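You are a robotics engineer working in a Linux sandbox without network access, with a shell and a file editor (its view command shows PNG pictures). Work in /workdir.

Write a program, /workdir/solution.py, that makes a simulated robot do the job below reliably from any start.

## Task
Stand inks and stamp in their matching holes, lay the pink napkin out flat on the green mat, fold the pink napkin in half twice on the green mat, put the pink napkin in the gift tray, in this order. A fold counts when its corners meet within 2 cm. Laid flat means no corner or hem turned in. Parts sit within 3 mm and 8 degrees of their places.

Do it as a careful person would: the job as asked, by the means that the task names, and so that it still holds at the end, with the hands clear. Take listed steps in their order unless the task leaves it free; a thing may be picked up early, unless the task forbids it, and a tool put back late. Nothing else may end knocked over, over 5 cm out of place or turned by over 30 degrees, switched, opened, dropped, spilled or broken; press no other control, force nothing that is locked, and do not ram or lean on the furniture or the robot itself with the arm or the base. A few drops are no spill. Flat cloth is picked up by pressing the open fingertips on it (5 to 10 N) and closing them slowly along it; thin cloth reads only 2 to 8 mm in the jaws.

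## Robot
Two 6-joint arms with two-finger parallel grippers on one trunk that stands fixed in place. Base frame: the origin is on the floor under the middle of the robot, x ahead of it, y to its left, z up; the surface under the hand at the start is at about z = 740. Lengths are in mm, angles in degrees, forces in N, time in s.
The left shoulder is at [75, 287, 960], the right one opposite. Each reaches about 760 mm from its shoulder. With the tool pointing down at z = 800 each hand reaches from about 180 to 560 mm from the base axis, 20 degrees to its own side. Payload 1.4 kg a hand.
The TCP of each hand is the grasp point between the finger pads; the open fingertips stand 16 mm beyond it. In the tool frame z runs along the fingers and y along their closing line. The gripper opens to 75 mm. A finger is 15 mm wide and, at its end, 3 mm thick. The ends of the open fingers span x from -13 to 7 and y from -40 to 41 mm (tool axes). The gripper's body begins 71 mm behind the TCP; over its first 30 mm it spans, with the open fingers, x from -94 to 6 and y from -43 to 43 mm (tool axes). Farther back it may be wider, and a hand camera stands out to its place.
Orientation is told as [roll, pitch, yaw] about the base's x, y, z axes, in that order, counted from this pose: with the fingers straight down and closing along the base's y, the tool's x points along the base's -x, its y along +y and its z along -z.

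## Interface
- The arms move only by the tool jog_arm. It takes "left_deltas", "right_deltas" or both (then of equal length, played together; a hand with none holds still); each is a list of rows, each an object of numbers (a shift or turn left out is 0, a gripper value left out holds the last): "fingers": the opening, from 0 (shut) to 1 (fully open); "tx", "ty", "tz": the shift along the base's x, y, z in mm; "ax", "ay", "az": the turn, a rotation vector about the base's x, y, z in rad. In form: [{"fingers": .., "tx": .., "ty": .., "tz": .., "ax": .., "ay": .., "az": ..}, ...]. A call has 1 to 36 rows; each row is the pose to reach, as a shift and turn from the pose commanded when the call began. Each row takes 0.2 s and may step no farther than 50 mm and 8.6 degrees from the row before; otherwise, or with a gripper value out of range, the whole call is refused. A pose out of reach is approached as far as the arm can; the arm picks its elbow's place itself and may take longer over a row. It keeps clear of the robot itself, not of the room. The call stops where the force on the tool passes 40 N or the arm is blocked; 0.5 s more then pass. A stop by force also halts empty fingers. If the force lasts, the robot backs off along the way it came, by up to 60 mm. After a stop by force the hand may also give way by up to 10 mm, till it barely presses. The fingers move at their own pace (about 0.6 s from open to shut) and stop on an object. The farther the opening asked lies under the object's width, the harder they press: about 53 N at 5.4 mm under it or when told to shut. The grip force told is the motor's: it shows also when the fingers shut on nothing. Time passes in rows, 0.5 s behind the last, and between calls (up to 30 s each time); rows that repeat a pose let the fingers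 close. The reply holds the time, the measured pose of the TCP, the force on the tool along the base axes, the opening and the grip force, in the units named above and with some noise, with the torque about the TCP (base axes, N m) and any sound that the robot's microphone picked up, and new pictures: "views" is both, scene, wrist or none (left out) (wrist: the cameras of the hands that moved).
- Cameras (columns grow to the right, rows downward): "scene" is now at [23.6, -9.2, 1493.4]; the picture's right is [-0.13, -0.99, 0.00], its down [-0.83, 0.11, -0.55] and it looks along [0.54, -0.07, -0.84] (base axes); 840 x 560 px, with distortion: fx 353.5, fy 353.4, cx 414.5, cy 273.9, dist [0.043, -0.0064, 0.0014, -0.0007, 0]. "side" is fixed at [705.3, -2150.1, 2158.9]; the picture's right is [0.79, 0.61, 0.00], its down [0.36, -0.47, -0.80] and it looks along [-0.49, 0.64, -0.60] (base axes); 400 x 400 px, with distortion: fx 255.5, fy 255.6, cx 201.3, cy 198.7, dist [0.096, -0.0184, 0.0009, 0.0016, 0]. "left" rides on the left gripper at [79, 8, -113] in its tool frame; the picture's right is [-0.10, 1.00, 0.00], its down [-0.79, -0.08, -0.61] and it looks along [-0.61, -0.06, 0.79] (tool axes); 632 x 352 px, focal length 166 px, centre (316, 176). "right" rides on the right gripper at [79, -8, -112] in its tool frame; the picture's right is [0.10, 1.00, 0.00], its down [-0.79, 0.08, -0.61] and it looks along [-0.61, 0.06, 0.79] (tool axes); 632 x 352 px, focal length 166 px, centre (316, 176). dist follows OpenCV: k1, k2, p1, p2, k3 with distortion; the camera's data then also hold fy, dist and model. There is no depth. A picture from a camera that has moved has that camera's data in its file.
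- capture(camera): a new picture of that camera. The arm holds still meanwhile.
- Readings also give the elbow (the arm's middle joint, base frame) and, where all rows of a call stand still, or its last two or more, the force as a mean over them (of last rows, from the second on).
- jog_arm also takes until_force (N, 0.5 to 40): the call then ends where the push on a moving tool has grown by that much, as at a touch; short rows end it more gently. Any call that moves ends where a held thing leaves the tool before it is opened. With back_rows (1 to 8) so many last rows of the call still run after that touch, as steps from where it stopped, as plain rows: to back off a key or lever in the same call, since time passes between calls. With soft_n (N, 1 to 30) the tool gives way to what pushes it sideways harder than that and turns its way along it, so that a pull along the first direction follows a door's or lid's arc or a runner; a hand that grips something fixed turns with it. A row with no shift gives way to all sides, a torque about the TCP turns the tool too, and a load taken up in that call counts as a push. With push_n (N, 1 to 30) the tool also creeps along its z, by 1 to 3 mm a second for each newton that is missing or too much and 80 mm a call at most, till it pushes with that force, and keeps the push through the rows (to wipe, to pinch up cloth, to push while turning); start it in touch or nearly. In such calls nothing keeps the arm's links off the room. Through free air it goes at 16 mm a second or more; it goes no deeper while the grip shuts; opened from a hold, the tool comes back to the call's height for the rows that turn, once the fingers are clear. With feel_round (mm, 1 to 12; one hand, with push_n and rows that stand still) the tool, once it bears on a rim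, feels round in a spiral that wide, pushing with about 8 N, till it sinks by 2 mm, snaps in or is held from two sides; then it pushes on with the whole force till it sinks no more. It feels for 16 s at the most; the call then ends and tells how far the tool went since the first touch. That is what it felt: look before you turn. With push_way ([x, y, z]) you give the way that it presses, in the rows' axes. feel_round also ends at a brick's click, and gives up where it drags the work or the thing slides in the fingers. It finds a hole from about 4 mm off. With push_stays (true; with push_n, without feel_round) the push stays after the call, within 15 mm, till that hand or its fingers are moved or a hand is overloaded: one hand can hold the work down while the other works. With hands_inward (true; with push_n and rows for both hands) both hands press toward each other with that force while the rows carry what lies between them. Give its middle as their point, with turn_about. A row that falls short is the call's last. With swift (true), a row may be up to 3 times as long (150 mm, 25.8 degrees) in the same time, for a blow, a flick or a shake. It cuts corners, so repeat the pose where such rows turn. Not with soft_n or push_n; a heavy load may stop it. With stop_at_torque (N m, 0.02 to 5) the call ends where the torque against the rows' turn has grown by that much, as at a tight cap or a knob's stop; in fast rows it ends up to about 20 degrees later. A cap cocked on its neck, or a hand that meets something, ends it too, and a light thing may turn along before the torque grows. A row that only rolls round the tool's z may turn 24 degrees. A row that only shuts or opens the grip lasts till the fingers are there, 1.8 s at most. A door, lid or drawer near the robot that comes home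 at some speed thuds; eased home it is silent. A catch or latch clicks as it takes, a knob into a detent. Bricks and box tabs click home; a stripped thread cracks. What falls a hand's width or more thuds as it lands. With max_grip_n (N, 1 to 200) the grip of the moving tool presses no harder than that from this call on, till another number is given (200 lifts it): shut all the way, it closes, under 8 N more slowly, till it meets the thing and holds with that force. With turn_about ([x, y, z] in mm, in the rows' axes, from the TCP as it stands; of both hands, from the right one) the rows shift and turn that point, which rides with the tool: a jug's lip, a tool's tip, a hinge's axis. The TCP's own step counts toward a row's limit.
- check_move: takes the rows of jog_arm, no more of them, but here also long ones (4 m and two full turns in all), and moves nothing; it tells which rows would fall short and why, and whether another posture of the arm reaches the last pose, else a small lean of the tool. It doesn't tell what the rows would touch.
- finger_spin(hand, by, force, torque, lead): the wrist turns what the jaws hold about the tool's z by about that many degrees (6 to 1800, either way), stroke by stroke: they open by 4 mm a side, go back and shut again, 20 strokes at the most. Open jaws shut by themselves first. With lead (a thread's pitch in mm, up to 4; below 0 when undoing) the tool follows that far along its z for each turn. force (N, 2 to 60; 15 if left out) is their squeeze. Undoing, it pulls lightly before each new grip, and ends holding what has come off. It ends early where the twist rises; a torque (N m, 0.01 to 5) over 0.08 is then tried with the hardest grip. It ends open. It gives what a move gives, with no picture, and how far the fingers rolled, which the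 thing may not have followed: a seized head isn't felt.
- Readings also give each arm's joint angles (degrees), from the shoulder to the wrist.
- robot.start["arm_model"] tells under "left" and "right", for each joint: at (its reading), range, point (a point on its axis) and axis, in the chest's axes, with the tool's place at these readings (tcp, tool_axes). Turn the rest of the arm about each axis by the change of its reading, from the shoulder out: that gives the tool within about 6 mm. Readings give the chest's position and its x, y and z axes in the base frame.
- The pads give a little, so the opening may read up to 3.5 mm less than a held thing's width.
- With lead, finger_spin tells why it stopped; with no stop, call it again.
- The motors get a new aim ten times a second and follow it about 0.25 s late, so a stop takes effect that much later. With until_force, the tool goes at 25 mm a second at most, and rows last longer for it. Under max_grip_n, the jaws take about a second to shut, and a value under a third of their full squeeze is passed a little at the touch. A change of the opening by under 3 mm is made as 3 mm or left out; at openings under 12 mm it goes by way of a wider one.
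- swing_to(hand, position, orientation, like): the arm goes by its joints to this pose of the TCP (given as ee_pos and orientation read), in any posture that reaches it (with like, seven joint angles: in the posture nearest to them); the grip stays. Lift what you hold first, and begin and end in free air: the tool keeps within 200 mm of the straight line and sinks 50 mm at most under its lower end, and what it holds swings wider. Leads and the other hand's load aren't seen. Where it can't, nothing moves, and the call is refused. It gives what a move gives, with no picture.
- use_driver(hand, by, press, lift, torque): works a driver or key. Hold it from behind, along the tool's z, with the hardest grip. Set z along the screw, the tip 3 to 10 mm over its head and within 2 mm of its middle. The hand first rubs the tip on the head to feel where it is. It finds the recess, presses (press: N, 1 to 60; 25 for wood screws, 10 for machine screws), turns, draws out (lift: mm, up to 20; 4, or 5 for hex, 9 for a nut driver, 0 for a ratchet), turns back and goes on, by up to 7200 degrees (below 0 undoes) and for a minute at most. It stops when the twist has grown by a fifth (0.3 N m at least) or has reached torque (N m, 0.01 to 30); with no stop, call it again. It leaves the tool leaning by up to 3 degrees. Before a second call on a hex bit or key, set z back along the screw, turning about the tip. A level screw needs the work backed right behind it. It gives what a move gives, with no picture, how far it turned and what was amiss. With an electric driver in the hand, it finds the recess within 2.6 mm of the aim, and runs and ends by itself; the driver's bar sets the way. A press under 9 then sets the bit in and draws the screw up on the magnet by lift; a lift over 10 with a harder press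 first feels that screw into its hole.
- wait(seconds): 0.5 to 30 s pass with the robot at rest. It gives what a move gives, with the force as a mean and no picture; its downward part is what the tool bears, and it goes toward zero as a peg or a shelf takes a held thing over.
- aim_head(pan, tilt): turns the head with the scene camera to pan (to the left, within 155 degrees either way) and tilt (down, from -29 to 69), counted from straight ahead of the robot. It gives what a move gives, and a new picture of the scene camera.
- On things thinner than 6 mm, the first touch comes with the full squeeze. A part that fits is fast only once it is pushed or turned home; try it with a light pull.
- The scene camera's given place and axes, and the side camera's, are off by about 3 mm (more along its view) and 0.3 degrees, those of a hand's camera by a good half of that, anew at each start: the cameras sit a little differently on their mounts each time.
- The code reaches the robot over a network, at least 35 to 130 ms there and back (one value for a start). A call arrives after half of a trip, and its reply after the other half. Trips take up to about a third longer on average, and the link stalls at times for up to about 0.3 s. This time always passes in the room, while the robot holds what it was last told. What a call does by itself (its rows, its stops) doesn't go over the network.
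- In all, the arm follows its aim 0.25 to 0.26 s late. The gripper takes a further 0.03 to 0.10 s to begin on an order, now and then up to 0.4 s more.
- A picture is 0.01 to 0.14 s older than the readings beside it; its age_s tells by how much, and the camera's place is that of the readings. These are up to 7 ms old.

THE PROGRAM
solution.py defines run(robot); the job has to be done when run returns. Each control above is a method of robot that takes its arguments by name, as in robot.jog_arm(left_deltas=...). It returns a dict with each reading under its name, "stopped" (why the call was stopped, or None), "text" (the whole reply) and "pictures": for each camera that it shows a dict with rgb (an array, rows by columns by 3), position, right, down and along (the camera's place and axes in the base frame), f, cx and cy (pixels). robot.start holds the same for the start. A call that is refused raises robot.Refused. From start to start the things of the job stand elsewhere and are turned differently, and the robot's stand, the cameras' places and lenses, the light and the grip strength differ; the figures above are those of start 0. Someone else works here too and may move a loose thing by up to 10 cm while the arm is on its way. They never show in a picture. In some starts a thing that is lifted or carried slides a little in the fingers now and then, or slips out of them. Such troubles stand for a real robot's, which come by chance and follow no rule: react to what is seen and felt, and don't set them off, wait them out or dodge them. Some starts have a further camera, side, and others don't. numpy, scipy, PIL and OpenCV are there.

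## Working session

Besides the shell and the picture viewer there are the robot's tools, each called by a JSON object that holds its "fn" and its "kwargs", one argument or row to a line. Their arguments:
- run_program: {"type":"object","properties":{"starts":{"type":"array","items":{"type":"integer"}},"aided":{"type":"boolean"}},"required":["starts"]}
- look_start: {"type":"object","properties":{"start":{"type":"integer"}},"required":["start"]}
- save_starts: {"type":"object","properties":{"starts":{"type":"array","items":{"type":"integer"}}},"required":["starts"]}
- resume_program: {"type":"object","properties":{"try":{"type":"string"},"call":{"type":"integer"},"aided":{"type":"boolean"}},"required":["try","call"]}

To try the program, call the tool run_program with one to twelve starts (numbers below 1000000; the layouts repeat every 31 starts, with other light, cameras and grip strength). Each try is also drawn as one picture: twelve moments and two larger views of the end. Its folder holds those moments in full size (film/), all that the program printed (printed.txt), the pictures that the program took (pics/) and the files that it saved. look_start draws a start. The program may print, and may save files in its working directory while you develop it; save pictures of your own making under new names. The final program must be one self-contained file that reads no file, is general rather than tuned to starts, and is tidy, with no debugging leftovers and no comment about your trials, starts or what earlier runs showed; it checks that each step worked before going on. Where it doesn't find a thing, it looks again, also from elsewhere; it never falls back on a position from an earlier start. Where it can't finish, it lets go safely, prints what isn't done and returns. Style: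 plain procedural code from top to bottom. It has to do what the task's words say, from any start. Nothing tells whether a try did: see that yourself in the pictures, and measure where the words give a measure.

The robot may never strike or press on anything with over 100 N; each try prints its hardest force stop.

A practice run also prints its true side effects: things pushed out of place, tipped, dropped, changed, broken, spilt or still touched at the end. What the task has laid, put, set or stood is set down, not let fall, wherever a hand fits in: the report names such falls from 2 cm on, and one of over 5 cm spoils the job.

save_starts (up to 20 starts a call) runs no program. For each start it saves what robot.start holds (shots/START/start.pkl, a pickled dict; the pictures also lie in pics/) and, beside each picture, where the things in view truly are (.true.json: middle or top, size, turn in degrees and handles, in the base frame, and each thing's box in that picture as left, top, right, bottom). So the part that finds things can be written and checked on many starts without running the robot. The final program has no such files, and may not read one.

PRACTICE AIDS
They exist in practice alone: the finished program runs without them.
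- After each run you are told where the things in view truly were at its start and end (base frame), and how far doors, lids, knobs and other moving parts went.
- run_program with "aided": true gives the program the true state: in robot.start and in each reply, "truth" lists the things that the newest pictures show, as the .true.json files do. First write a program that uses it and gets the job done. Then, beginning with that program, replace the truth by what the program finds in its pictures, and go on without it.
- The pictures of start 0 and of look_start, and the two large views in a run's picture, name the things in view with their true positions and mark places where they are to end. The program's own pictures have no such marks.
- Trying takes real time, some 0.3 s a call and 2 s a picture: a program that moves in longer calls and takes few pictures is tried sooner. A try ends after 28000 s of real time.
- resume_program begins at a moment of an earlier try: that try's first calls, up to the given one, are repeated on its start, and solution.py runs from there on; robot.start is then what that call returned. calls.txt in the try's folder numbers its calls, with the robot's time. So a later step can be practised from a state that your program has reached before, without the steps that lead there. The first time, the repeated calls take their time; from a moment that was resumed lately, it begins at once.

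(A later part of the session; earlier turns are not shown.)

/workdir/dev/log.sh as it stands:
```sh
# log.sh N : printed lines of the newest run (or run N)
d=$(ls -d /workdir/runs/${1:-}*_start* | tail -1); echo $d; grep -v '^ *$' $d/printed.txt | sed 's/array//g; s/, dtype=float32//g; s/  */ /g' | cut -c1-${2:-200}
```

```bash
cd /workdir; cat dev/p6_tray.py
```

```text
# ---------------------------------------------------------------- moving the tray, and putting the napkin in it

# Where the tray can be held: (u, v) on a wall and the wall's way in degrees.
WALL_GRIPS = ([(u, v, way) for u in (-103, 103) for v in (-45, -15, 20, 60, 105) for way in (-90, 90)]
              + [(u, 138, way) for u in (-60, 0, 60) for way in (0, 180)])
WALL_OPENING = 20.0
# The way of the fingertips in towing the packet in, as (distance from the middle of the tray's floor, height).
TOW = ((180, 50), (100, 52), (20, 36), (-50, 20), (-106, 16))


def with_tray(S, frame):
    """The scene as it would be with the tray in another frame."""
    scene = dict(S, tray=frame)
    scene['feet'] = {colour: hole_place(scene, colour) for colour in S['placed']}
    return scene


def on_wall(frame, hold, height):
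    """The left hand's pose with its fingertips astride the tray's wall, at a height over the rim."""
    u, v, way, lean = hold
    return tips_at(from_frame(frame, [u, v], RIM_Z + height), tool(np.degrees(frame[2]) + way, lean))


def way_between(start, goal, count):
    return np.linspace(start, np.r_[goal[:2], start[2] + wrap(goal[2] - start[2], 2 * np.pi)], count)


def wall_grip(S, goal, packet=None):
    """The best (cost, hold) for carrying the tray to a frame, with the fingers clear of a packet that lies in it."""
    points = hand_points(WALL_OPENING)
    points, best = points[points[:, 2] < -20], (np.inf, None)
    scenes = [with_tray(S, frame) for frame in way_between(S['tray'], goal, 3)]
    for u, v, way in WALL_GRIPS:
        bias = np.hypot(u, v + 30) / 6 - 17 + abs(v + 30) / 15
        if packet is not None:
            bias += 3 * max(22 - np.linalg.norm(packet - from_frame(S['tray'], [u, v], 0)[:2], axis=1).min(), 0)
        for lean in sorted(range(-15, 42, 4), key=lambda lean: abs(lean - 5)):
            cost = bias + abs(lean - 5) / 5
            for scene in scenes:
                if cost < best[0]:
                    cost += max(strain(scene, 'left', on_wall(scene['tray'], (u, v, way, lean), z), points) for z in (-16, 40))
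            best = min(best, (cost, (u, v, way, lean)), key=lambda entry: entry[0])
    return best


def carry_tray(S, goal, packet=None):
    """Lifts the tray a little by its wall and sets it down in another frame."""
    cost, hold = wall_grip(S, goal, packet)
    say('carry tray', S['tray'] * [1, 1, 57.3], goal * [1, 1, 57.3], cost, hold)  #DEV
    frames = way_between(S['tray'], goal, 6)
    if cost > 150 or not travel(S, 'left', on_wall(frames[0], hold, 15), hold=1, fingers={'left': WALL_OPENING}):
        return
    settle(S, ['left'], 2, 3)
    move(S, {'left': on_wall(frames[0], hold, -15)}, step=10, hold=1)
    settle(S, ['left'], 2.5, 2)
    if miss(S, 'left')[2] < 6:
        grip(S, {'left': [13, 7, 0, 0]}, rows=4)
        say('wall', width(S, 'left'), miss(S, 'left'))  #DEV
        if (0.9 < width(S, 'left') < 9 and move(S, {'left': on_wall(frames[0], hold, 3)}, step=6, hold=1)
                and move(S, {'left': [on_wall(frame, hold, 3) for frame in frames[1:]]}, step=12, turn=3, hold=2)):
            settle(S, ['left'], 3, 2)
        p, R = S['aim']['left']
        move(S, {'left': (at(p, on_wall(goal, hold, -17)[0][2]), R)}, step=6, hold=2)
    let_go(S, 'left', WALL_OPENING)


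def move_tray(S, goal, within=12.0, loaded=False):
    """Brings the tray to a frame and checks that it got there.  loaded: the folded napkin lies in it."""
    for count in range(5):
        pic = look_for_tray(S)
        off = S['tray'] - goal
        say('tray off', off[:2], wrap(np.degrees(off[2])))  #DEV
        if np.linalg.norm(off[:2]) < within and abs(wrap(np.degrees(off[2]))) < within / 2:
            return True
        if count < 4:
            packet = napkin_outline(pic, S['mat'], FLOOR_Z + 10) if loaded else None
            steps = [frame for frame in way_between(S['tray'], goal, 4)[:0:-1] if wall_grip(S, frame, packet)[0] < 90]
            carry_tray(S, steps[0] if steps else goal, packet)
    return False


def tray_faults(S, frames):
    """By how many mm the tray, in each of these frames, would come too near the wall, the trunk or the table's edge."""
    rim = in_frames(frames, oblong(-TRAY_HALF[0], *TRAY_HALF))
    return np.maximum([rim[..., 1].max(1) - S['mat'][1] - WALL_FROM_MAT + 25, TRUNK_X + 25 - rim[..., 0].min(1),
                       S['mat'][0] - 165 - frames[:, 0]], 0).sum(0)


def make_room(S):
    """Moves the tray to the left where it, or what stands in it, is in the way of the work on the mat."""
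    def lack(frames):
        rim = in_frames(frames, oblong(-TRAY_HALF[0], *TRAY_HALF))[..., 1].min(1)
        holes = in_frames(frames, list(HOLES.values()))[..., 1].min(1)
        return np.maximum(max(S['mat'][1] + 160, 90) - rim, 210 - holes)

    if lack(S['tray'][None])[0] > 0:
        changes = grid([-40, 0, 40], np.arange(10, 330, 10), np.radians(np.arange(-90, 91, 10)))
        frames = S['tray'] + changes
        costs = 2 * np.maximum(lack(frames) + 25, 0) + 5 * tray_faults(S, frames) + np.abs(changes) @ [0.1, 0.1, 12]
        move_tray(S, min(frames[np.argsort(costs)[:12]], key=lambda frame: wall_grip(S, frame)[0] // 20), 20)


def closed_corner(line):
    """The frame at the packet's near left corner, where all its layers join; its x runs along the diagonal."""
    corners = four_corners(line)
    middle = corners.mean(0)
    corner = corners[((corners - middle) @ toward(115)).argmax()]
    frame = np.r_[corner, np.radians(heading(middle - corner))]
    return np.r_[from_frame(frame, [to_frame(frame, line)[:, 0].min(), 0], 0)[:2], frame[2]]


def towing(S, frame, ahead, height):
    """The pose of the left hand with its fingertips on a frame's x axis, and closing along it."""
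    point, yaw = from_frame(frame, [ahead, 0], MAT_Z + height), wrap(np.degrees(frame[2]) + 110, 180) - 20
    return max((tips_at(point, tool(yaw, lean)) for lean in range(4, 42, 2)), key=lambda pose: min(margin(S, 'left', *pose), 8))


def nip(S, corner, inside):
    """Grips the packet's corner: one finger rests on it, and the other one comes up to that from outside."""
    openings = np.linspace(inside + 10, 0, 7)
    above = [towing(S, corner, inside - openings[0] / 2, height) for height in (50, 15)]
    if not (travel(S, 'left', above[0], hold=1, fingers={'left': openings[0]}) and move(S, {'left': above[1]}, step=15, hold=1)):
        return False
    settle(S, ['left'], 2, 3)
    a = nap()  #DEV
    poses = [pressing(S, 'left', towing(S, corner, inside - opening / 2, 2), 2.5) for opening in openings]
    move(S, {'left': poses[0]}, step=8, hold=2)
    if not move(S, {'left': poses[1:]}, hold=2, fingers={'left': openings[1:]}):
        grip(S, {'left': 0})
    say('nip', inside, corner * [1, 1, 57.3], width(S, 'left'), to_frame(corner, tips(S, 'left')), gaps().max(), (to_frame(corner, nap()) - to_frame(corner, a)).T.round().tolist())  #DEV
    return move(S, {'left': towing(S, corner, inside - 8, 12)}, step=8, hold=1) and holds_cloth(S, 'left')


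def lane(tray, slant):
    """The frame in the middle of the tray's floor whose x runs to one (slant 1) or the other (-1) of its free corners."""
    return np.r_[from_frame(tray, FLOOR_MIDDLE, 0)[:2], tray[2] + np.radians(90 + 45 * slant)]


def dock(S, corner):
    """The frame for the tray that has a free corner just before the packet's corner, and the slant of the lane from there."""
    options = []
    for swerve, slant in grid(np.arange(-40, 21, 4), [-1, 1]):
        way = corner[2] + np.radians(swerve)
        turn = way - np.radians(90 + 45 * slant)
        frame = np.r_[from_frame(np.r_[from_frame(np.r_[corner[:2], way], [-190, 0], 0)[:2], turn], -FLOOR_MIDDLE, 0)[:2], turn]
        cost = abs(swerve) / 2 + abs(wrap(np.degrees(turn - S['tray'][2]))) / 15 + tray_faults(S, frame[None])[0] / 2
        cost += strain(with_tray(S, frame), 'left', towing(S, lane(frame, slant), *TOW[-1]), hand_points(20))
        options.append((cost, frame, slant, swerve))
    say('dock', [(round(c), (f * [1, 1, 57.3]).round().tolist(), int(w), int(v)) for c, f, w, v in sorted(options, key=lambda o: o[0])[:3]])  #DEV
    options = sorted(options, key=lambda option: option[0])[:5]
    return min(options, key=lambda option: option[0] + min(wall_grip(S, option[1])[0], 60))[1:3]


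def put_in_tray(S, line):
    """Brings the tray up to the packet, and tows that by its closed corner over the wall.  True if it lies neatly inside."""
    for inside in (19, 23, 27, 27):
        look_for_tray(S)
        frame, slant = dock(S, closed_corner(line))
        if not move_tray(S, frame, 14):
            raise Trouble('the tray cannot be brought up to the napkin')
        line = look_at_napkin(S, z=CLOTH_Z + 4)
        checkpoint(S, 'staged%d' % DEV['calls'])  #DEV
        S['last'] = lane(S['tray'], slant)  #DEV
        if misfit(line, 158, 156) > 22:
            return False
        if nip(S, closed_corner(line), inside):
            move(S, {'left': [towing(S, lane(S['tray'], slant), *stage) for stage in TOW]}, step=10, turn=4, hold=2)
        release(S, ['left'], 20, 12)
        S['tag'] = 'tray'  #DEV
        line = look_at_napkin(S, z=CLOTH_Z + 4)
        judged(S, line)  #DEV
        if off_tray(S, line).min() < 1:
            return lies_in_tray(S, line)
    return False


def lies_in_tray(S, line):
    say('in tray', within_floor(S, line).min().round(), misfit(line, 160, 156))  #DEV
    return within_floor(S, line).min() > -12 and misfit(line, 160, 156) < 30


def take_out(S):
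    """Lifts a napkin that has come to lie badly off the tray, and lays it on the mat."""
    for _ in range(4):
        look_for_tray(S)
        line = look_at_napkin(S)
        if off_tray(S, line).min() > 0:
            return
        cost, *bite = bite_near(S, 'left', line, line.mean(0) + S['dice'].normal(0, 15, 2))
        frame = best_frame(S, frames_round(S, np.arange(0, 360, 30)), oblong(0, 300, 80), [('left', (0, 0), 500), ('left', (330, 0), 520)])
        if cost < np.inf and pinch(S, {'left': bite}):
            lay(S, frame, 330, {'left': (0, None, 0)})
        release(S)
```

```bash
cd /workdir; for s in 0 1 5 8 12 17 18 19; do echo "== $s"; grep -E 'checkpoint|RESULT|JUDGE|Trouble' runs/053_start$s/printed.txt | sed 's/array//g; s/  */ /g' | cut -c1-130 | head -34; done
```

```text
== 0
[28 56s r56] checkpoint ready
[295 436s r512] checkpoint parts
[313 461s r550] RESULT None [ 69 98 172 207 256 91] edge 129 area 0.252 rough inf
[337 511s r716] RESULT open [111 105 72 203 177 148] edge 190 area 0.282 rough inf
[419 672s r1219] RESULT open [229 198 314 247 339 356] edge 21 area 0.767 rough inf
[437 708s r1286] RESULT spread [309 306 300 299 431 427] edge 42 area 0.977 rough 8.2
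[441 717s r1294] RESULT pull [309 306 300 299 431 427] edge 42 area 0.978 rough 8.1
[453 741s r1332] RESULT pull [314 307 302 307 436 433] edge 32 area 0.997 rough 8.2
[465 761s r1360] RESULT pull [310 309 313 310 438 440] edge 17 area 1.005 rough 6.2
[465 761s r1360] checkpoint flat465
[484 806s r1462] JUDGE fold1 [ 7 4 312 309 313 308] rect [159 319] area 221 sides [153 312 156 318] [[134, 141, 132, 132], [152, 1
[524 888s r1690] JUDGE fold2 [259 174 97 9 183 249] rect [173 270] area 181 sides [308 262 123 159] [[95, 173, 100, 99], [-116, 13
[525 888s r1691] RESULT fold2 [ 9 259 97 174 183 249] edge 176 area 0.342 rough inf
[624 1079s r2170] RESULT open [257 299 232 225 391 318] edge 43 area 0.827 rough 54.1
[644 1121s r2267] RESULT spread [309 297 293 303 432 417] edge 21 area 0.965 rough 10.9
[656 1144s r2296] RESULT pull [312 294 303 301 435 420] edge 25 area 0.974 rough 8.1
[668 1164s r2319] RESULT pull [313 308 307 302 442 427] edge 17 area 0.998 rough 7.7
[680 1188s r2345] RESULT pull [311 303 308 301 442 422] edge 21 area 0.987 rough 7.4
[698 1230s r2415] RESULT spread [307 311 297 308 444 420] edge 29 area 0.985 rough 8.2
[710 1253s r2439] RESULT pull [312 309 299 302 441 422] edge 23 area 0.989 rough 7.7
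[722 1273s r2460] RESULT pull [313 307 305 305 442 427] edge 25 area 1.004 rough 6.6
[722 1273s r2460] checkpoint flat722
[741 1318s r2539] JUDGE fold1 [309 307 3 5 311 305] rect [161 317] area 223 sides [159 313 157 317] [[143, 130, 131, 140], [147, -
== 1
[28 54s r57] checkpoint ready
[296 419s r495] checkpoint parts
[323 461s r545] RESULT None [ 83 91 163 234 250 116] edge 129 area 0.273 rough inf
[347 509s r706] RESULT open [ 55 89 128 152 184 101] edge 331 area 0.241 rough inf
[402 623s r1085] RESULT open [311 151 211 208 348 259] edge 60 area 0.583 rough inf
[420 663s r1170] RESULT spread [262 295 293 303 418 397] edge 67 area 0.957 rough 16.0
[432 686s r1198] RESULT pull [282 292 307 308 439 400] edge 16 area 0.962 rough 13.8
[444 705s r1229] RESULT pull [296 305 295 303 441 406] edge 49 area 0.973 rough 11.5
[456 727s r1256] RESULT pull [290 302 306 308 442 409] edge 15 area 0.981 rough 10.7
[474 765s r1321] RESULT spread [305 302 306 304 436 424] edge 15 area 0.981 rough 7.5
[486 785s r1349] RESULT pull [309 312 299 305 439 426] edge 8 area 0.994 rough 6.6
[486 785s r1349] checkpoint flat486
[505 830s r1446] JUDGE fold1 [ 4 2 304 305 307 302] rect [157 318] area 220 sides [152 315 156 316] [[131, 130, 137, 137], [-157, 
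[544 903s r1631] JUDGE fold2 [183 240 6 53 188 234] rect [166 281] area 182 sides [302 233 160 168] [[146, 113, 109, 171], [86, -9
[545 903s r1632] RESULT fold2 [ 53 183 5 239 188 234] edge 125 area 0.344 rough inf
[578 974s r1811] RESULT open [256 123 95 278 46 373] edge 118 area 0.483 rough inf
[625 1060s r2011] RESULT open [268 310 77 281 272 358] edge 63 area 0.678 rough inf
[643 1101s r2095] RESULT spread [275 310 302 286 438 390] edge 23 area 0.974 rough 17.3
[655 1124s r2122] RESULT pull [282 307 302 292 438 398] edge 25 area 0.997 rough 15.1
[667 1143s r2144] RESULT pull [282 311 308 287 439 400] edge 31 area 1.005 rough 13.9
[679 1166s r2170] RESULT pull [283 308 302 291 436 400] edge 29 area 1.000 rough 14.8
[697 1205s r2249] RESULT spread [281 314 308 284 441 396] edge 22 area 0.992 rough 14.7
[709 1227s r2275] RESULT pull [284 312 309 293 440 405] edge 20 area 1.009 rough 14.6
[720 1246s r2299] RESULT pull [285 314 313 290 442 406] edge 12 area 1.013 rough 13.3
[732 1267s r2324] RESULT pull [285 312 311 292 440 406] edge 16 area 1.010 rough 13.6
[752 1306s r2392] RESULT spread [279 312 307 287 439 396] edge 15 area 0.983 rough 13.8
[764 1329s r2425] RESULT pull [284 308 310 294 440 404] edge 12 area 1.003 rough 13.8
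[776 1348s r2444] RESULT pull [283 313 312 291 440 406] edge 5 area 1.009 rough 13.5
[788 1370s r2468] RESULT pull [284 308 310 293 437 406] edge 8 area 1.004 rough 14.1
[805 1402s r2512] RESULT spread [279 289 290 290 427 383] edge 50 area 0.954 rough 15.6
[817 1425s r2536] RESULT pull [281 296 297 292 427 397] edge 43 area 0.981 rough 15.2
[829 1444s r2557] RESULT pull [281 301 310 289 431 403] edge 17 area 0.996 rough 13.7
[841 1466s r2580] RESULT pull [283 300 306 292 430 404] edge 20 area 0.995 rough 14.9
[863 1508s r2653] RESULT spread [279 314 297 290 436 397] edge 38 area 0.986 rough 14.7
== 5
[28 55s r55] checkpoint ready
Trouble: not in their holes: blue
== 8
[28 55s r55] checkpoint ready
Trouble: not in their holes: brown
== 12
[28 56s r58] checkpoint ready
[300 443s r518] checkpoint parts
[301 443s r519] RESULT None [146 89 173 201 241 171] edge 138 area 0.299 rough inf
[376 577s r958] RESULT open [189 210 213 174 252 301] edge 62 area 0.603 rough inf
[395 622s r1075] RESULT spread [303 240 295 230 386 374] edge 76 area 0.826 rough 54.2
[412 658s r1161] RESULT spread [299 253 291 224 394 363] edge 71 area 0.848 rough 47.3
[430 699s r1254] RESULT spread [298 251 292 221 396 358] edge 63 area 0.846 rough 48.1
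[447 735s r1335] RESULT spread [296 256 302 221 397 366] edge 55 area 0.861 rough 43.3
[465 772s r1429] RESULT spread [304 248 307 229 396 379] edge 45 area 0.864 rough 42.6
[479 798s r1473] RESULT open [298 247 312 230 396 378] edge 54 area 0.859 rough 43.9
[498 838s r1551] RESULT spread [305 255 289 230 401 365] edge 63 area 0.847 rough 47.8
[516 878s r1643] RESULT spread [306 256 294 234 396 378] edge 64 area 0.855 rough 45.2
[534 915s r1728] RESULT spread [307 257 303 223 405 369] edge 47 area 0.861 rough 43.3
[552 956s r1810] RESULT spread [307 258 297 233 402 374] edge 65 area 0.862 rough 43.2
[572 996s r1887] RESULT spread [303 260 300 224 408 363] edge 84 area 0.850 rough 46.9
[668 1170s r2327] RESULT open [230 208 175 148 265 267] edge 105 area 0.552 rough inf
[708 1246s r2497] RESULT open [303 211 212 269 358 337] edge 46 area 0.846 rough 48.1
[726 1283s r2553] RESULT spread [306 302 308 304 432 430] edge 29 area 0.987 rough 7.2
[738 1307s r2579] RESULT pull [301 305 310 310 435 431] edge 28 area 0.997 rough 6.7
[738 1307s r2579] checkpoint flat738
[757 1352s r2665] JUDGE fold1 [ 5 1 306 307 308 305] rect [160 320] area 221 sides [156 312 156 319] [[135, 136, 134, 135], [154, 
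== 17
[28 56s r60] checkpoint ready
Trouble: not in their holes: yellow
== 18
[28 56s r56] checkpoint ready
[296 444s r514] checkpoint parts
[313 469s r549] RESULT None [131 91 176 224 251 161] edge 166 area 0.286 rough inf
[355 555s r792] RESULT open [201 301 226 302 401 335] edge 56 area 0.837 rough 51.0
[372 584s r851] RESULT spread [204 302 217 301 393 341] edge 58 area 0.835 rough 51.4
[390 629s r957] RESULT spread [174 295 240 315 369 365] edge 28 area 0.789 rough inf
[408 672s r1075] RESULT spread [201 305 210 292 358 366] edge 53 area 0.831 rough 52.7
[428 715s r1170] RESULT spread [303 314 311 218 387 420] edge 52 area 0.878 rough 42.5
[445 743s r1209] RESULT spread [308 297 299 223 382 413] edge 76 area 0.879 rough 37.6
[476 804s r1343] RESULT open [145 124 158 181 35 70] edge 140 area 0.254 rough inf
[491 829s r1404] RESULT open [161 134 155 192 34 85] edge 131 area 0.247 rough inf
[507 856s r1465] RESULT open [163 111 52 128 59 102] edge 223 area 0.217 rough inf
[525 890s r1568] RESULT open [103 79 189 211 110 44] edge 228 area 0.162 rough inf
[541 917s r1622] RESULT open [148 51 95 100 53 174] edge 297 area 0.133 rough inf
[557 946s r1707] RESULT open [131 114 84 204 74 213] edge 212 area 0.272 rough inf
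[573 982s r1768] RESULT open [135 55 120 66 73 170] edge 285 area 0.211 rough inf
[600 1036s r1905] RESULT open [172 102 138 93 238 96] edge 182 area 0.273 rough inf
[631 1098s r2063] RESULT open [ 69 100 224 226 165 56] edge 232 area 0.177 rough inf
[662 1159s r2221] RESULT open [212 187 13 62 179 49] edge 186 area 0.294 rough inf
[676 1183s r2290] RESULT open [209 190 15 59 178 46] edge 219 area 0.289 rough inf
[707 1244s r2447] RESULT open [ 61 203 82 172 120 251] edge 229 area 0.303 rough inf
[723 1272s r2492] RESULT open [ 73 97 125 133 70 153] edge 304 area 0.180 rough inf
[739 1308s r2552] RESULT open [180 89 90 106 77 182] edge 205 area 0.331 rough inf
[754 1344s r2625] RESULT open [203 82 178 77 193 156] edge 314 area 0.284 rough inf
[770 1377s r2694] RESULT open [ 52 137 196 89 128 122] edge 248 area 0.191 rough inf
== 19
[28 55s r52] checkpoint ready
Trouble: not in their holes: brown
```

```bash
cd /workdir; grep -v '^ *$' runs/053_start18/printed.txt | sed 's/array//g; s/, dtype=float32//g; s/  */ /g' | awk '/^\[445 /{p=1} p' | cut -c1-210 | head -60; ls runs/053_start18 | tr '\n' ' ' | cut -c1-1500
```

```text
[445 743s r1209] spread open 0.85 top 761.0 [[241, 16, 743], [272, -280, 749], [559, -196, 740], [549, 27, 743]] 
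[445 743s r1209] RESULT spread [308 297 299 223 382 413] edge 76 area 0.879 rough 37.6
[453 758s r1231] pinch [('right', ([274.8, -7.1, 59.5, 3. ]))] [([ 1.4, 3.7, 12.4])] [([-1.5, 4.5])] [1.6]
stopped: stopped in row 2 (right hand): the arm was blocked; the commanded pose is now the measured one
[455 764s r1243] up run 490 wider 0 open 0.12 top 1080.0 [[353, 144, 1054], [349, 88, 821], [524, -138, 740], [388, 122, 816]] 
[457 770s r1261] kite open 0.35 top 782.0 [[350, -259, 756], [348, -55, 782], [524, -138, 740], [415, -31, 746]] 
[457 770s r1261] kite [ 370. -305.9 1.6] 267.48770895617446
[469 788s r1295] pinch [('right', ([364.8, -49.8, 43.5, 3. ]))] [([-5. , 10.1, 7.3])] [([-5.5, 10.5])] [1.6]
stopped: stopped in row 19 (right hand): the arm was blocked; the commanded pose is now the measured one
[476 804s r1343] open open 0.25 top 784.0 [[407, -35, 752], [380, -157, 743], [399, 0, 740], [448, -175, 750]] 
[476 804s r1343] RESULT open [145 124 158 181 35 70] edge 140 area 0.254 rough inf
[485 820s r1384] pinch [('right', ([392.8, -35.6, 41. , 3. ]))] [([1.9, 5.3, 6.6])] [([2.6, 4.1])] [1.6]
stopped: stopped in row 7 (right hand): the force on the tool passed its limit at 44 N (the readings are from after the stop); the commanded pose is now the measured one
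[491 829s r1404] open open 0.25 top 789.0 [[422, -26, 756], [381, -154, 743], [399, 0, 740], [462, -182, 743]] 
[491 829s r1404] RESULT open [161 134 155 192 34 85] edge 131 area 0.247 rough inf
[500 845s r1432] pinch [('right', ([366.1, -18.7, 40.3, 3. ]))] [([ 0. , -2.1, 8.4])] [([-2.1, -0.1])] [1.9]
stopped: stopped in row 7 (right hand): the arm was blocked; the commanded pose is now the measured one
stopped: stopped in row 9 (right hand): the force on the tool passed its limit at 40 N (the readings are from after the stop); the commanded pose is now the measured one
[507 856s r1465] open open 0.22 top 792.0 [[432, -65, 749], [375, -161, 743], [395, -112, 740], [453, -227, 743]] 
[507 856s r1465] RESULT open [163 111 52 128 59 102] edge 223 area 0.217 rough inf
stopped: stopped in row 3 (right hand): the held thing left the tool; the commanded pose is now the measured one
stopped: stopped in row 1 (right hand): the held thing left the tool; the commanded pose is now the measured one
[518 874s r1521] pinch [('right', ([ 349.6, -206.8, 28. , 3. ]))] [([-2.2, 0.7, 10.2])] [([-2.8, 2. ])] [2.2]
stopped: stopped in row 20 (right hand): the force on the tool passed its limit at 40 N (the readings are from after the stop); the commanded pose is now the measured one
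[525 890s r1568] open open 0.16 top 801.0 [[373, -119, 743], [364, -198, 769], [369, -9, 740], [404, -218, 743]] 
[525 890s r1568] RESULT open [103 79 189 211 110 44] edge 228 area 0.162 rough inf
[534 905s r1592] pinch [('right', ([343.3, -91.9, 26.3, 3. ]))] [([0.3, 3.6, 2.7])] [([0.6, 5.2])] [1.6]
stopped: stopped in row 8 (right hand): the force on the tool passed its limit at 45 N (the readings are from after the stop); the commanded pose is now the measured one
[541 917s r1622] open open 0.14 top 812.0 [[342, -66, 757], [291, -65, 743], [377, -106, 740], [397, -204, 747]] 
[541 917s r1622] RESULT open [148 51 95 100 53 174] edge 297 area 0.133 rough inf
[550 931s r1663] pinch [('right', ([ 394. , -172.7, 14.8, 3. ]))] [([-1.8, -1.7, 6.3])] [([-2.7, -0.6])] [1.6]
stopped: stopped in row 17 (right hand): the force on the tool passed its limit at 40 N (the readings are from after the stop); the commanded pose is now the measured one
[557 946s r1707] open open 0.27 top 789.0 [[393, -101, 744], [288, -56, 743], [369, -31, 740], [409, -232, 754]] 
[557 946s r1707] RESULT open [131 114 84 204 74 213] edge 212 area 0.272 rough inf
[566 964s r1744] pinch [('right', ([ 307.8, -155.7, 28.2, 3. ]))] [([1.5, 2.2, 4.7])] [([0.6, 0.7])] [1.9]
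stopped: stopped in row 19 (right hand): the held thing left the tool; the commanded pose is now the measured one
[573 982s r1768] open open 0.22 top 811.0 [[299, -8, 743], [273, 41, 748], [369, -31, 740], [434, -15, 765]] 
[573 982s r1768] RESULT open [135 55 120 66 73 170] edge 285 area 0.211 rough inf
[579 999s r1811] pinch [('right', ([277.5, -26.7, 48. , 3. ]))] [([-2.1, -0.4, 13.7])] [([ 1.4, -3.9])] [1.9]
[581 1004s r1828] up run 490 wider 0 open 0.1 top 1065.0 [[328, 106, 967], [309, 163, 914], [368, -21, 740], [369, 161, 844]] 
[583 1011s r1853] kite open 0.25 top 779.0 [[335, -257, 743], [338, -160, 758], [368, -21, 740], [413, -109, 772]] 
[583 1011s r1853] kite [ 370. -305.9 1.6] 274.0531994629858
[595 1029s r1896] pinch [('right', ([386.5, -72.8, 10. , 3. ]))] [([ 2. , 2.3, 11.5])] [([ 3.6, -4.3])] [0.0]
[600 1036s r1905] open open 0.27 top 781.0 [[335, -257, 744], [332, -155, 757], [368, -21, 740], [413, -103, 769]] 
[600 1036s r1905] RESULT open [172 102 138 93 238 96] edge 182 area 0.273 rough inf
[608 1050s r1932] pinch [('right', ([ 321.1, -194.9, 27.4, 3. ]))] [([1.9, 2. , 9.5])] [([0.2, 5.6])] [1.6]
[610 1056s r1951] up run 490 wider 0 open 0.15 top 1046.0 [[346, 176, 764], [338, 144, 1046], [358, 32, 740], [374, -19, 743]] 
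[612 1063s r1974] kite open 0.26 top 787.0 [[373, -30, 763], [395, -262, 783], [358, -7, 740], [388, -49, 744]] 
[612 1063s r1974] kite [ 370. -305.9 1.6] 267.0189007740541
[624 1081s r2016] pinch [('right', ([378.1, -29.6, 73.1, 3. ]))] [([ 2.4, 1.7, 11.3])] [([-5.4, 4.4])] [1.6]
stopped: stopped in row 19 (right hand): the arm was blocked; the commanded pose is now the measured one
[631 1098s r2063] open open 0.18 top 799.0 [[398, -168, 764], [317, -228, 743], [358, -7, 740], [373, -233, 749]] 
[631 1098s r2063] RESULT open [ 69 100 224 226 165 56] edge 232 area 0.177 rough inf
[640 1117s r2116] pinch [('right', ([ 323.7, -194.6, 24.9, 3. ]))] [([0.5, 7.7, 4.8])] [([0. , 7.9])] [1.9]
[642 1123s r2134] up run 490 wider 0 open 0.1 top 1124.0 [[411, 195, 1064], [406, 193, 894], [358, -7, 740], [347, 205, 857]] 
[644 1130s r2152] kite open 0.33 top 795.0 [[404, -265, 751], [356, -111, 743], [358, -7, 740], [404, -68, 764]] 
[644 1130s r2152] kite [ 370. -305.9 1.6] 276.69754755050815
[655 1147s r2187] pinch [('right', ([341. , -62.3, 44.3, 3. ]))] [([5.5, 7.2, 6.6])] [([4.2, 8.9])] [1.9]
stopped: stopped in row 6 (right hand): the force on the tool passed its limit at 50 N (the readings are from after the stop); the commanded pose is now the measured one
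stopped: stopped in row 8 (right hand): the force on the tool passed its limit at 49 N (the readings are from after the stop); the commanded pose is now the measured one
calls.txt ck_parts.pkl ck_ready.pkl film film.png p029_head_survey.pkl p031_right_brown.pkl p033_head_survey.pkl p035_right_brown.pkl p037_head_survey.pkl p039_right_brown.pkl p046_right_brown.pkl p050_right_held.pkl p057_head_survey.pkl p059_left_brown.pkl p067_left_brown.pkl p073_left_held.pkl p076_left_hole.pkl p079_left_hole.pkl p092_head_survey.pkl p094_right_green.pkl p102_right_green.pkl p105_right_held.pkl p112_head_survey.pkl p114_left_green.pkl p120_left_green.pkl p123_left_held.pkl p126_left_hole.pkl p130_left_hole.pkl p142_head_survey.pkl p144_right_yellow.pkl p151_right_yellow.pkl p154_right_held.pkl p161_head_survey.pkl p163_left_yellow.pkl p170_left_yellow.pkl p173_left_held.pkl p176_left_hole.pkl p180_left_hole.pkl p194_head_survey.pkl p196_right_red.pkl p203_right_red.pkl p206_right_held.pkl p213_head_survey.pkl p215_left_red.pkl p223_left_red.pkl p226_left_held.pkl p229_left_hole.pkl p233_left_hole.pkl p246_head_survey.pkl p248_right_blue.pkl p254_right_blue.pkl p257_right_held.pkl p264_head_survey.pkl p266_left_blue.pkl p273_left_blue.pkl p277_left_held.pkl p280_left_hole.pkl p283_left_hole.pkl p296_head_survey.pkl p313_head_.pkl p326_head_kite.pkl p350_head_chord.pkl p355_head_open.pkl p372_head_spread.pkl p390_head_spread.pkl p408_head_spread.pkl p428_head_spread.pkl p445_head_spread.pkl p457_head_kite.pkl p476_head_open.pkl p491_head_open.pkl p507_head_open.pkl p525_head_open.pkl p541_head_open.pkl p557_head_open.pkl p573_head_open.pkl p583_head_kite.pkl
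```

```bash
cd /workdir; cat dev/p3_parts.py
```

```text
# ---------------------------------------------------------------- keeping clear of things

WALL_FROM_MAT = 545.0
TRUNK_X = 165.0
TRUNK_Z = 842.0
CAMERA = np.array([79.0, 0.0, -112.0])


def hand_points(opening):
    """Points on the fingers, the gripper's body and the camera, in the tool's axes."""
    points = [(7 - share * (20 + 0.8 * (TIP - z)), way * (opening / 2 + outer * thick), z)
              for z, thick in ((16, 3), (6, 7), (-4, 11), (-14, 15), (-26, 21), (-40, 30), (-55, 38))
              for share in (0, 0.33, 0.67, 1) for way in (-1, 1) for outer in (0, 1)]
    return np.vstack([points, grid([-94, -70, -45, -20, 6], [-43, -20, 0, 20, 43], [-71]),
                      grid([62, 85, 108], [-26, 0, 26], [-95, -140])])


def off_tray(S, points):
    """How far points are from the tray, seen from above."""
    return np.linalg.norm(np.maximum(np.abs(to_frame(S['tray'], points)) - TRAY_HALF, 0), axis=-1)


def within_floor(S, points):
    """How far points are inside the walls round the tray's free floor, seen from above."""
    return (FLOOR_HALF - np.abs(to_frame(S['tray'], points) - FLOOR_MIDDLE)).min(-1)


def room(S, side, pose, points, spared=None):
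    """How far these points of the hand, and the arm, keep from the table, wall, trunk, tray and standing things."""
    p, R = pose
    body, points = points[:, 2] < -60, points @ R.T + p
    pan, shoulder, elbow, wrist = joints_for(S, side, p, R)[:4]
    link = rot([0, 0, pan]) @ rot([0, shoulder + elbow + wrist, 0])
    motors = p + R @ [-44, 0, -166] + np.array([[105, 0, 0], [0, 0, 74], [0, 0, -50]]) @ link.T
    gaps = [points[body, 2].min() - MAT_Z,
            S['mat'][1] + WALL_FROM_MAT - max(points[:, 1].max(), motors[:, 1].max() + 45),
            np.maximum(points[:, 0] - TRUNK_X, points[:, 2] - TRUNK_Z).min(),
            (np.linalg.norm(points[:, :2] - arm_base(side), axis=1) - np.interp(points[:, 2], (920, 960), (62, 90))).min(),
            np.max([off_tray(S, points), within_floor(S, points), points[:, 2] - RIM_Z + 6], 0).min()]
    posts = [(*foot[:2], 13, foot[2] + 40) for colour, foot in S['feet'].items() if colour != spared]
    posts += [(*foot[:2], 11.5, foot[2] + 58) for colour, foot in S['feet'].items() if colour != spared]
    for x, y, radius, top in posts + S['heap']:
        gaps.append(np.maximum(np.hypot(points[:, 0] - x, points[:, 1] - y) - radius, points[:, 2] - top).min())
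    return min(gaps)


def strain(S, side, pose, points):
    """The cost of a pose that is near the joints' limits or near other things."""
    spare = margin(S, side, *pose)
    if spare < 2:
        return np.inf
    gap = room(S, side, pose, points)
    return 0.6 * max(10 - spare, 0) + max(9 - gap, 0) + 20 * max(2 - gap, 0)


def best_grasp(S, side, colour, foot, leans, grips, picking):
    """The cheapest (cost, yaw, lean, grip) for holding a part that stands at foot.  For picking it has to be in sight."""
    bearing = heading(foot[:2] - arm_base(side))
    best = (np.inf, None, None, None)
    for height, size in grips:
        points = hand_points(size + (20 if picking else 8))
        for turn, lean in grid(np.arange(-90, 91, 10), leans):
            cost = abs(turn) / 12 + abs(lean - 12) / 5 + (height - 28) / 2 + 4 * S['setbacks'][colour] * S['dice'].random()
            if cost < best[0]:
                R = tool(bearing + turn, lean)
                low, high = tips_at(foot + UP * height, R), tips_at(foot + UP * (height + 70), R)
                spare = min(margin(S, side, *low), margin(S, side, *high))
                if spare > 3:
                    gap = min(room(S, side, low, points, colour), room(S, side, high, points, colour))
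                    cost += 0.6 * max(14 - spare, 0) + 0.8 * max(10 - gap, 0) + 5 * max(3 - gap, 0)
                    for p in (low[0], high[0])[:2 * picking]:
                        sight = np.linspace(CAMERA, R.T @ (foot - p), 20)[:-2]
                        cost += 1.5 * np.clip(8 - room(S, side, (p, R), sight, colour), 0, 12)
                    best = min(best, (cost, bearing + turn, lean, (height, size)), key=lambda entry: entry[0])
    return best


def round_the_base(side, start, goal):
    """Poses from start to goal on a way that keeps off the arm's own base."""
    way = []
    for share in np.linspace(0, 1, 2 + int(np.linalg.norm(goal[0] - start[0]) / 80))[1:]:
        p, R = between(start, goal, share)
        outward = p[:2] - arm_base(side)
        least = min(300, np.linalg.norm(start[0][:2] - arm_base(side)) + 500 * share,
                    np.linalg.norm(goal[0][:2] - arm_base(side)) + 500 * (1 - share))
        way.append((at(arm_base(side) + unit(outward) * max(np.linalg.norm(outward), least), p[2]), R))
    return way


def travel(S, side, goal, clear=870.0, **options):
    """Takes an empty hand up, across and down to a pose, its fingertips at least this high on the way."""
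    start = S['aim'][side]
    first, last = [(at(p, max(p[2], clear - TIP * R[2, 2])), R) for p, R in (start, goal)]
    way = [first] if start[0][2] < first[0][2] - 5 else []
    if first[0][2] > last[0][2] + 120:
        first = at(0.3 * start[0] + 0.7 * goal[0], last[0][2] + 70), between(start, goal, 0.7)[1]
        way.append(first)
    return move(S, {side: way + round_the_base(side, first, last) + [goal]}, step=42, **options)


def withdraw(S, sides=tuple(SIDES)):
    """Lifts the hands straight up and parks them."""
    paths = {}
    for side in sides:
        p, R = S['aim'][side]
        if np.linalg.norm(p - parked(side)[0]) > 10:
            paths[side] = [(at(p, max(p[2], 880)), R), parked(side)]
    if paths and not move(S, paths, step=44, hold=1):
        park(S, sides)


# ---------------------------------------------------------------- standing the inks and the stamp in their holes

def hole_place(S, colour):
    return from_frame(S['tray'], HOLES[colour], FLOOR_Z)


def look_for_tray(S):
    """Finds the tray, turning the head if need be, and gives the picture."""
    withdraw(S)
    for pan in (None, 20, -20, 0):
        if pan is not None:
            S['robot'].aim_head(pan=pan, tilt=56)
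        pic = head_picture(S)
        tray = find_tray(pic, S['mat'][:2] + [-200, 40], S['mat'][:2] + [250, 500])
        if tray is not None:
            S['tray'] = tray
            S['feet'] = {colour: hole_place(S, colour) for colour in S['placed']}
            return pic
    raise Trouble('the gift tray is not in view')


def note_parts(S, pic):
    """Notes where the picture shows those parts standing whose places are not known."""
    middle = S['mat'][:2]
    for colour in PARTS:
        if colour not in S['feet']:
            found = [foot for score, foot in standing_parts(pic, colour, middle + [-240, -620], middle + [330, 300])
                     if score > 0.15 and off_tray(S, foot) > 10
                     and sum(np.linalg.norm(foot - wrong) < 15 for wrong in S['not found at'][colour]) < 3]
            if found:
                S['feet'][colour] = found[0]


def survey(S):
    """Looks for the tray, the parts and the napkin's heap with the head camera."""
    before = S.get('tray')
    pic = look_for_tray(S)
    keep(S, pic, 'survey')  #DEV
    if before is None or np.linalg.norm(S['tray'][:2] - before[:2]) > 35:
        S['tray home'] = S['tray']
    near, believed = grid(np.arange(-3, 4), np.arange(-3, 4), [0]), S['placed']
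    S['placed'] = [colour for colour, shape in PARTS.items()
                   if part_scores(pic, likeness(pic, colour), shape, hole_place(S, colour) + near, np.tile(UP, (len(near), 1))).max()
                   > (0.22 if colour in believed else 0.36)]
    S['feet'] = {colour: hole_place(S, colour) for colour in S['placed']}
    note_parts(S, pic)
    cells = from_frame(S['mat'], grid(np.arange(-220, 380, 30), np.arange(-560, 300, 30)), TABLE_Z + 15)
    pink = sample(cv2.blur(likeness(pic, 'pink'), (7, 7)), project(pic, cells)) > 0.6
    S['heap'] = [(x, y, 22, 795) for x, y, _ in cells[pink]]


def search(S):
    """Looks over the table with the hands' cameras till a part that is not in its hole shows."""
    for side, ahead, aside in (('right', -60, -330), ('right', 60, -300), ('right', 0, -80), ('left', 0, 120), ('left', 0, 330)):
        spot = at(np.maximum(S['mat'][:2] + [ahead, aside], [350, -520]), 900)
        found = reaching(S, side, spot, None, 0)
        if found and travel(S, side, tips_at(spot, tool(*found)), hold=2):
            note_parts(S, hand_picture(S, side))
        withdraw(S)
        if len(S['feet']) > len(S['placed']):
            return


def sight_part(S, side, colour, foot, reach):
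    """Where the hand's camera sees the part standing, near a place, or None."""
    pic = hand_picture(S, side)
    keep(S, pic, colour)  #DEV
    found = standing_parts(pic, colour, foot - reach, foot + reach, foot[2])
    say('sight', colour, [(round(float(a), 2), b - foot) for a, b in found[:2]])  #DEV
    if not found or found[0][0] < 0.25:
        return None
    return fit_part(pic, PARTS[colour], found[0][1], UP, np.eye(6)[:2])[0]


def take_part(S, side, colour, yaw, lean, hold):
    """Grips a standing part.  Gives its foot and axis in the tool's axes, or None if it is not in the hand."""
    foot, R, (height, size) = S['feet'][colour], tool(yaw, lean), hold
    if not travel(S, side, tips_at(foot + UP * 85, R), hold=1, fingers={side: size + 20}):
        return None
    seen = sight_part(S, side, colour, foot, 40)
    if seen is None or np.linalg.norm(seen - foot) > 20:
        S['not found at'][colour].append(foot)
        return None
    move(S, {side: tips_at(seen + UP * 66, R)}, step=20, hold=1)
    settle(S, [side], 3, 2)
    if not move(S, {side: tips_at(seen + UP * height, R)}, step=15, hold=1):
        return None
    settle(S, [side], 2, 3)
    seen = sight_part(S, side, colour, seen, 20)
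    if seen is None:
        return None
    move(S, {side: tips_at(seen + UP * height, R)}, hold=1)
    settle(S, [side], 1.5, 3)
    grip(S, {side: [size + 10, size + 3, 0, 0, 0]}, rows=5)
    say('gripped', width(S, side), miss(S, side))  #DEV
    if not size - 7 < width(S, side) < size + 7:
        grip(S, {side: size + 20})
        return None
    pic = hand_picture(S, side)
    keep(S, pic, 'held')  #DEV
    exact = place_by_mat(pic, S['mat'], False) if off_rim(S['mat'], seen) < 0 else None
    p, R = hand(S, side)
    if exact:
        back = camera_axes(pic) @ camera_axes(exact).T
        p, R = exact['position'] + back.T @ (p - pic['position']), back.T @ R
    seen = at(p + TIP * R[:, 2], MAT_Z if exact else foot[2])
    seen = fit_part(exact or pic, PARTS[colour], seen, UP, np.eye(6)[:2])[0]
    say('held', exact is not None, 'err', truth_error(S, colour, seen), R.T @ (seen - p - TIP * R[:, 2]))  #DEV
    return {'foot': R.T @ (seen - p), 'axis': R.T @ UP, 'width': width(S, side), 'lean': lean, 'from': (seen, yaw)}


def holding(held, foot, yaw):
    """The hand's pose that has the held part upright with its foot at a point."""
    R = tool(yaw, held['lean'])
    R = rot(np.cross(R @ held['axis'], UP)) @ R
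    return foot - R @ held['foot'], R


def still_held(S, side, held):
    return width(S, side) > held['width'] - 8


def carry_part(S, side, colour, held, foot, yaw):
    """Carries the held part to a point, as low as the things on the way allow.  False if it did not get there."""
    start, goal = S['aim'][side], holding(held, foot, yaw)
    ring = np.c_[circle((0, 0), PARTS[colour]['radius'], 8), np.zeros(8)]
    points = np.vstack([hand_points(held['width']), held['foot'] + ring @ start[1]])
    low = (start[0] + start[1] @ held['foot'])[2]
    for z in (758, 785, 820):
        way = [(start[0] + UP * (max(z, foot[2], low) - low), start[1])]
        way += round_the_base(side, way[0], (goal[0] + UP * max(z - foot[2], 0), goal[1]))
        poses = [between(a, b, share) for a, b in zip(way, way[1:]) for share in np.linspace(0.1, 1, 10)]
        if all(room(S, side, pose, points, colour) > 12 for pose in poses[:-1]):
            break
    say('carry at', z)  #DEV
    return (move(S, {side: way[0]}, step=18) and move(S, {side: way[1:] + [goal]}, step=28, hold=1)
            and still_held(S, side, held))


def let_go(S, side, opening):
    """Opens the fingers a little and lifts them off what they held."""
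    grip(S, {side: opening}, rows=4)
    p, R = hand(S, side)
    S['aim'][side] = p, R
    move(S, {side: (p + UP * 50, R)}, step=14)


def set_down(S, side, colour, held, foot, yaw):
    """Stands the held part at a point or, if the way there is barred, where it was taken from."""
    for foot, yaw in ((foot, yaw), held['from'], held['from']):
        if not still_held(S, side, held) or carry_part(S, side, colour, held, foot + UP * 12, yaw):
            break
    if still_held(S, side, held):
        p, R = S['aim'][side]
        move(S, {side: (p - UP * ((p + R @ held['foot'] - foot)[2] + 5), R)}, step=6, hold=2)
        say('set down', miss(S, side))  #DEV
    let_go(S, side, held['width'] + 22)


def hand_over(S, colour, lean, hold):
    """Stands the part on a free spot of the mat where the left hand can take it with this lean."""
    spots = from_frame(S['mat'], grid(np.arange(-150, 100, 25), np.arange(-175, 176, 25)), MAT_Z)
    others = [foot[:2] for foot in S['feet'].values()] + [post[:2] for post in S['heap']]
    free = np.minimum(off_tray(S, spots), np.linalg.norm(spots[:, None, :2] - others, axis=2).min(1))
    far = np.max([np.linalg.norm(spots[:, :2] - arm_base(side), axis=1) for side in SIDES], 0)
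    options = []
    for spot in spots[np.argsort(np.maximum(far, 420) + 4 * np.maximum(90 - free, 0) + np.maximum(310 - spots[:, 0], 0))[:6]]:
        options.append((best_grasp(S, 'left', colour, spot, [lean], [hold], True)[0] + 0.5 * len(options), spot))
    spot = min(options, key=lambda option: option[0])[1]
    options = [(*best_grasp(S, side, colour, S['feet'][colour], np.arange(-18, 62, 6), PARTS[colour]['grips'], True), side)
               for side in SIDES]
    cost, yaw, lean, hold, side = min(options, key=lambda option: option[0])
    say('hand over', side, colour, spot, cost, yaw, lean, hold)  #DEV
    held = cost < np.inf and take_part(S, side, colour, yaw, lean, hold)
    if held:
        yaw = best_grasp(S, side, colour, spot, [lean], [hold], False)[1]
        set_down(S, side, colour, held, spot, heading(spot[:2] - arm_base(side)) if yaw is None else yaw)
    return bool(held)


def sight_hole(S, colour):
    """The hole's mouth as the left hand's camera sees it, or None."""
    pic = hand_picture(S, 'left')
    keep(S, pic, 'hole')  #DEV
    seen = place_by_tray(pic, S['tray'], S['placed'])
    if seen is None:
        return None
    mouth = from_frame(S['tray'], HOLES[colour], STRIP_Z)
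    return pic['position'] + camera_axes(pic) @ camera_axes(seen).T @ (mouth - seen['position'])


def insert_part(S, colour, held, yaw):
    """Dips the tilted part's near edge into the hole, draws it against the wall, rights it and pushes it home."""
    radius = PARTS[colour]['radius']
    ahead, left = at(toward(yaw), 0), at(toward(yaw + 90), 0)

    def tilted(mouth, off, z, tilt):
        p, R = holding(held, mouth, yaw)
        edge, turn = mouth - radius * ahead, rot(-np.radians(tilt) * left)
        return edge + turn @ (p - edge) + off * ahead + z * UP, turn @ R

    def foot():
        p, R = hand(S, 'left')
        return p + R @ held['foot']

    for _ in range(3):
        mouth = sight_hole(S, colour)
        if mouth is None:
            return False
        move(S, {'left': tilted(mouth, 5, 8, 12)}, step=10, turn=4, hold=1)
        settle(S, ['left'], 2, 2)
        mouth = sight_hole(S, colour)
        if mouth is None:
            return False
        move(S, {'left': tilted(mouth, 5, 4, 12)}, hold=1)
        settle(S, ['left'], 1.5, 3)
        fr = np.r_[mouth[:2], np.radians(yaw)]  #DEV
        say('above', to_frame(fr, foot()), (foot() - mouth)[2].round(1), 'true', truth_hole(colour))  #DEV
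        for row in ((3, -3, 12), (-4, -9, 12), (-4, -14, 8), (-3, -19, 4), (-2, -23, 1), (-1, -27, 0)):
            move(S, {'left': tilted(mouth, *row)}, step=4, turn=0.8, hold=1)
            say(row, to_frame(fr, foot()), (foot() - mouth)[2].round(1), S['reply']['left_force'])  #DEV
        if foot()[2] < mouth[2] - 13:
            let_go(S, 'left', held['width'] + 10)
            return True
        move(S, {'left': holding(held, mouth + UP * 15, yaw)}, step=8, hold=1)
    return False


def stand_part(S, colour):
    """Takes a part one step on: over to the left hand, or into its hole.  False after a setback."""
    hole, foot = hole_place(S, colour), S['feet'][colour]
    cost, yaw, lean, hold = best_grasp(S, 'left', colour, hole, np.arange(-6, 58, 4), PARTS[colour]['grips'], False)
    say('==', colour, hole, cost, yaw, lean, hold, foot)  #DEV
    if cost == np.inf:
        return False
    cost, pick_yaw = best_grasp(S, 'left', colour, foot, [lean], [hold], True)[:2]
    if cost > 30 + 4 * S['setbacks'][colour] or off_rim(S['mat'], foot) > -20:
        return hand_over(S, colour, lean, hold)
    held = take_part(S, 'left', colour, pick_yaw, lean, hold)
    if held is None:
        return False
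    if carry_part(S, 'left', colour, held, at(hole, STRIP_Z + 20), yaw) and insert_part(S, colour, held, yaw):
        S['placed'].append(colour)
        return True
    set_down(S, 'left', colour, held, *held['from'])
    return False


def stand_parts(S):
    """Stands each part in its hole, the hole farthest from the left arm first."""
    S.update({'placed': [], 'setbacks': dict.fromkeys(PARTS, 0), 'not found at': {colour: [] for colour in PARTS}})
    for _ in range(45):
        survey(S)
        if len(S['placed']) == len(PARTS):
            S['heap'] = []
            return
        if len(S['feet']) == len(S['placed']):
            search(S)
        todo = [colour for colour in S['feet'] if colour not in S['placed'] and S['setbacks'][colour] < 8]
        if not todo:
            break
        colour = max(todo, key=lambda name: np.linalg.norm(hole_place(S, name)[:2] - arm_base('left')) - 200 * (S['setbacks'][name] // 3))
        if not stand_part(S, colour):
            S['setbacks'][colour] += 1
            say('SETBACK', colour)  #DEV
    raise Trouble('not in their holes: ' + ', '.join(colour for colour in PARTS if colour not in S['placed']))
```

```bash
cd /workdir; grep -v '^ *$' runs/053_start18/printed.txt | sed 's/array//g; s/, dtype=float32//g; s/  */ /g' | awk '/^\[355 /{p=1} /^\[453 /{p=0} p' | cut -c1-260 | head -40; echo; grep -l ', 740\]\|, 739\]' runs/*/printed.txt | tr '\n' ' '; echo; for f in $(grep -l ', 740\]\|, 739\]' runs/*/printed.txt); do echo $f $(grep -c ', 740\]\|, 739\]' $f); done
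```

```text
[355 555s r792] open open 0.81 top 761.0 [[438, 127, 741], [386, -170, 761], [602, -239, 743], [629, 62, 741]] 
[355 555s r792] RESULT open [201 301 226 302 401 335] edge 56 area 0.837 rough 51.0
[355 555s r792] spread 1.0 [ 270. -122.9 0. ] 122.57121395806708
stopped: stopped in row 6 (left hand): the held thing left the tool; the commanded pose is now the measured one
[367 577s r838] pinch [('left', ([446.5, 93.8, -8.6, 12. ])), ('right', ([ 409.7, -148.6, -8.6, 3. ]))] [([-8.5, -5.4, 10.7]), ([ 3. , 2.3, 10.9])] [([-8.6, -5.5]), ([2.9, 2.9])] [0.0, 1.6]
[372 584s r851] spread open 0.81 top 761.0 [[426, 112, 743], [385, -188, 754], [595, -243, 743], [623, 57, 741]] 
[372 584s r851] RESULT spread [204 302 217 301 393 341] edge 58 area 0.835 rough 51.4
[372 584s r851] spread -1.0 [594. -74.9 3.1] 125.10161703218631
[382 609s r903] pinch [('left', ([655.7, 35.3, -6.5, 39. ])), ('right', ([ 627.5, -213.3, -6.5, 24. ]))] [([-3.5, -0.9, 11.4]), ([-4.2, -2.1, 13.3])] [([-3. , -4.3]), ([-1.4, -1.3])] [1.6, 1.6]
[384 615s r920] up run 343 wider 0 open 0.18 top 1061.0 [[228, 95, 855], [207, -194, 832], [249, -223, 1028], [239, 73, 1010]] 
[390 629s r957] spread open 0.77 top 771.0 [[385, 84, 743], [351, -210, 758], [591, -223, 743], [559, 91, 743]] 
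[390 629s r957] RESULT spread [174 295 240 315 369 365] edge 28 area 0.789 rough inf
[390 629s r957] spread -1.0 [594. -74.9 3.1] 126.38870228273088
[400 653s r1003] pinch [('left', ([590. , 63.3, 3.8, 24. ])), ('right', ([ 606.8, -188.9, 3.8, 21. ]))] [([-5.1, -0.4, 10.6]), ([-5. , -0.8, 12. ])] [([-5. , -2.7]), ([-2.9, 5.1])] [1.9, 1.9]
[402 658s r1025] up run 343 wider 0 open 0.16 top 1063.0 [[216, 81, 836], [195, -210, 836], [229, -204, 1038], [262, 67, 1005]] 
[408 672s r1075] spread open 0.81 top 762.0 [[348, 94, 743], [349, -211, 757], [559, -196, 740], [549, 96, 743]] 
[408 672s r1075] RESULT spread [201 305 210 292 358 366] edge 53 area 0.831 rough 52.7
[408 672s r1075] spread 1.0 [ 270. -122.9 0. ] 121.23097377642853
[418 694s r1114] pinch [('left', ([364.9, 63.1, 1.3, 3. ])), ('right', ([ 370.2, -179.3, 1.3, 3. ]))] [([-1.3, 1. , 11. ]), ([-3.7, -2.1, 10.8])] [([-1.2, -6.7]), ([-3.6, 4.9])] [1.6, 1.6]
[420 699s r1130] up run 388 wider 0 open 0.14 top 1056.0 [[657, -3, 1022], [633, -255, 1022], [559, -196, 740], [624, 19, 777]] 
NOTE 422 ["left hand out of reach, approached as far as the arm can: row 3 (row 3: the arm would meet the robot's body; short by 11.0 mm and 1.0 degrees)"]
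[428 715s r1170] spread open 0.84 top 762.0 [[250, 37, 743], [258, -277, 751], [559, -196, 740], [553, 22, 743]] 
[428 715s r1170] RESULT spread [303 314 311 218 387 420] edge 52 area 0.878 rough 42.5
[428 715s r1170] spread 1.0 [ 270. -122.9 0. ] 123.98005942955804
stopped: stopped in row 3 (left hand): the held thing left the tool; the commanded pose is now the measured one
[440 736s r1200] pinch [('left', ([265.6, 6.4, 1.3, -6. ])), ('right', ([ 279. , -241.2, 1.3, -3. ]))] [([ 1.6, -0.3, 12. ]), ([-4. , -2.4, 10.8])] [([0.9, 1.6]), ([-3.6, -4.5])] [0.0, 1.9]
[445 743s r1209] spread open 0.85 top 761.0 [[241, 16, 743], [272, -280, 749], [559, -196, 740], [549, 27, 743]] 
[445 743s r1209] RESULT spread [308 297 299 223 382 413] edge 76 area 0.879 rough 37.6

runs/022_start0/printed.txt runs/053_start18/printed.txt 
runs/022_start0/printed.txt 1
runs/053_start18/printed.txt 30
```

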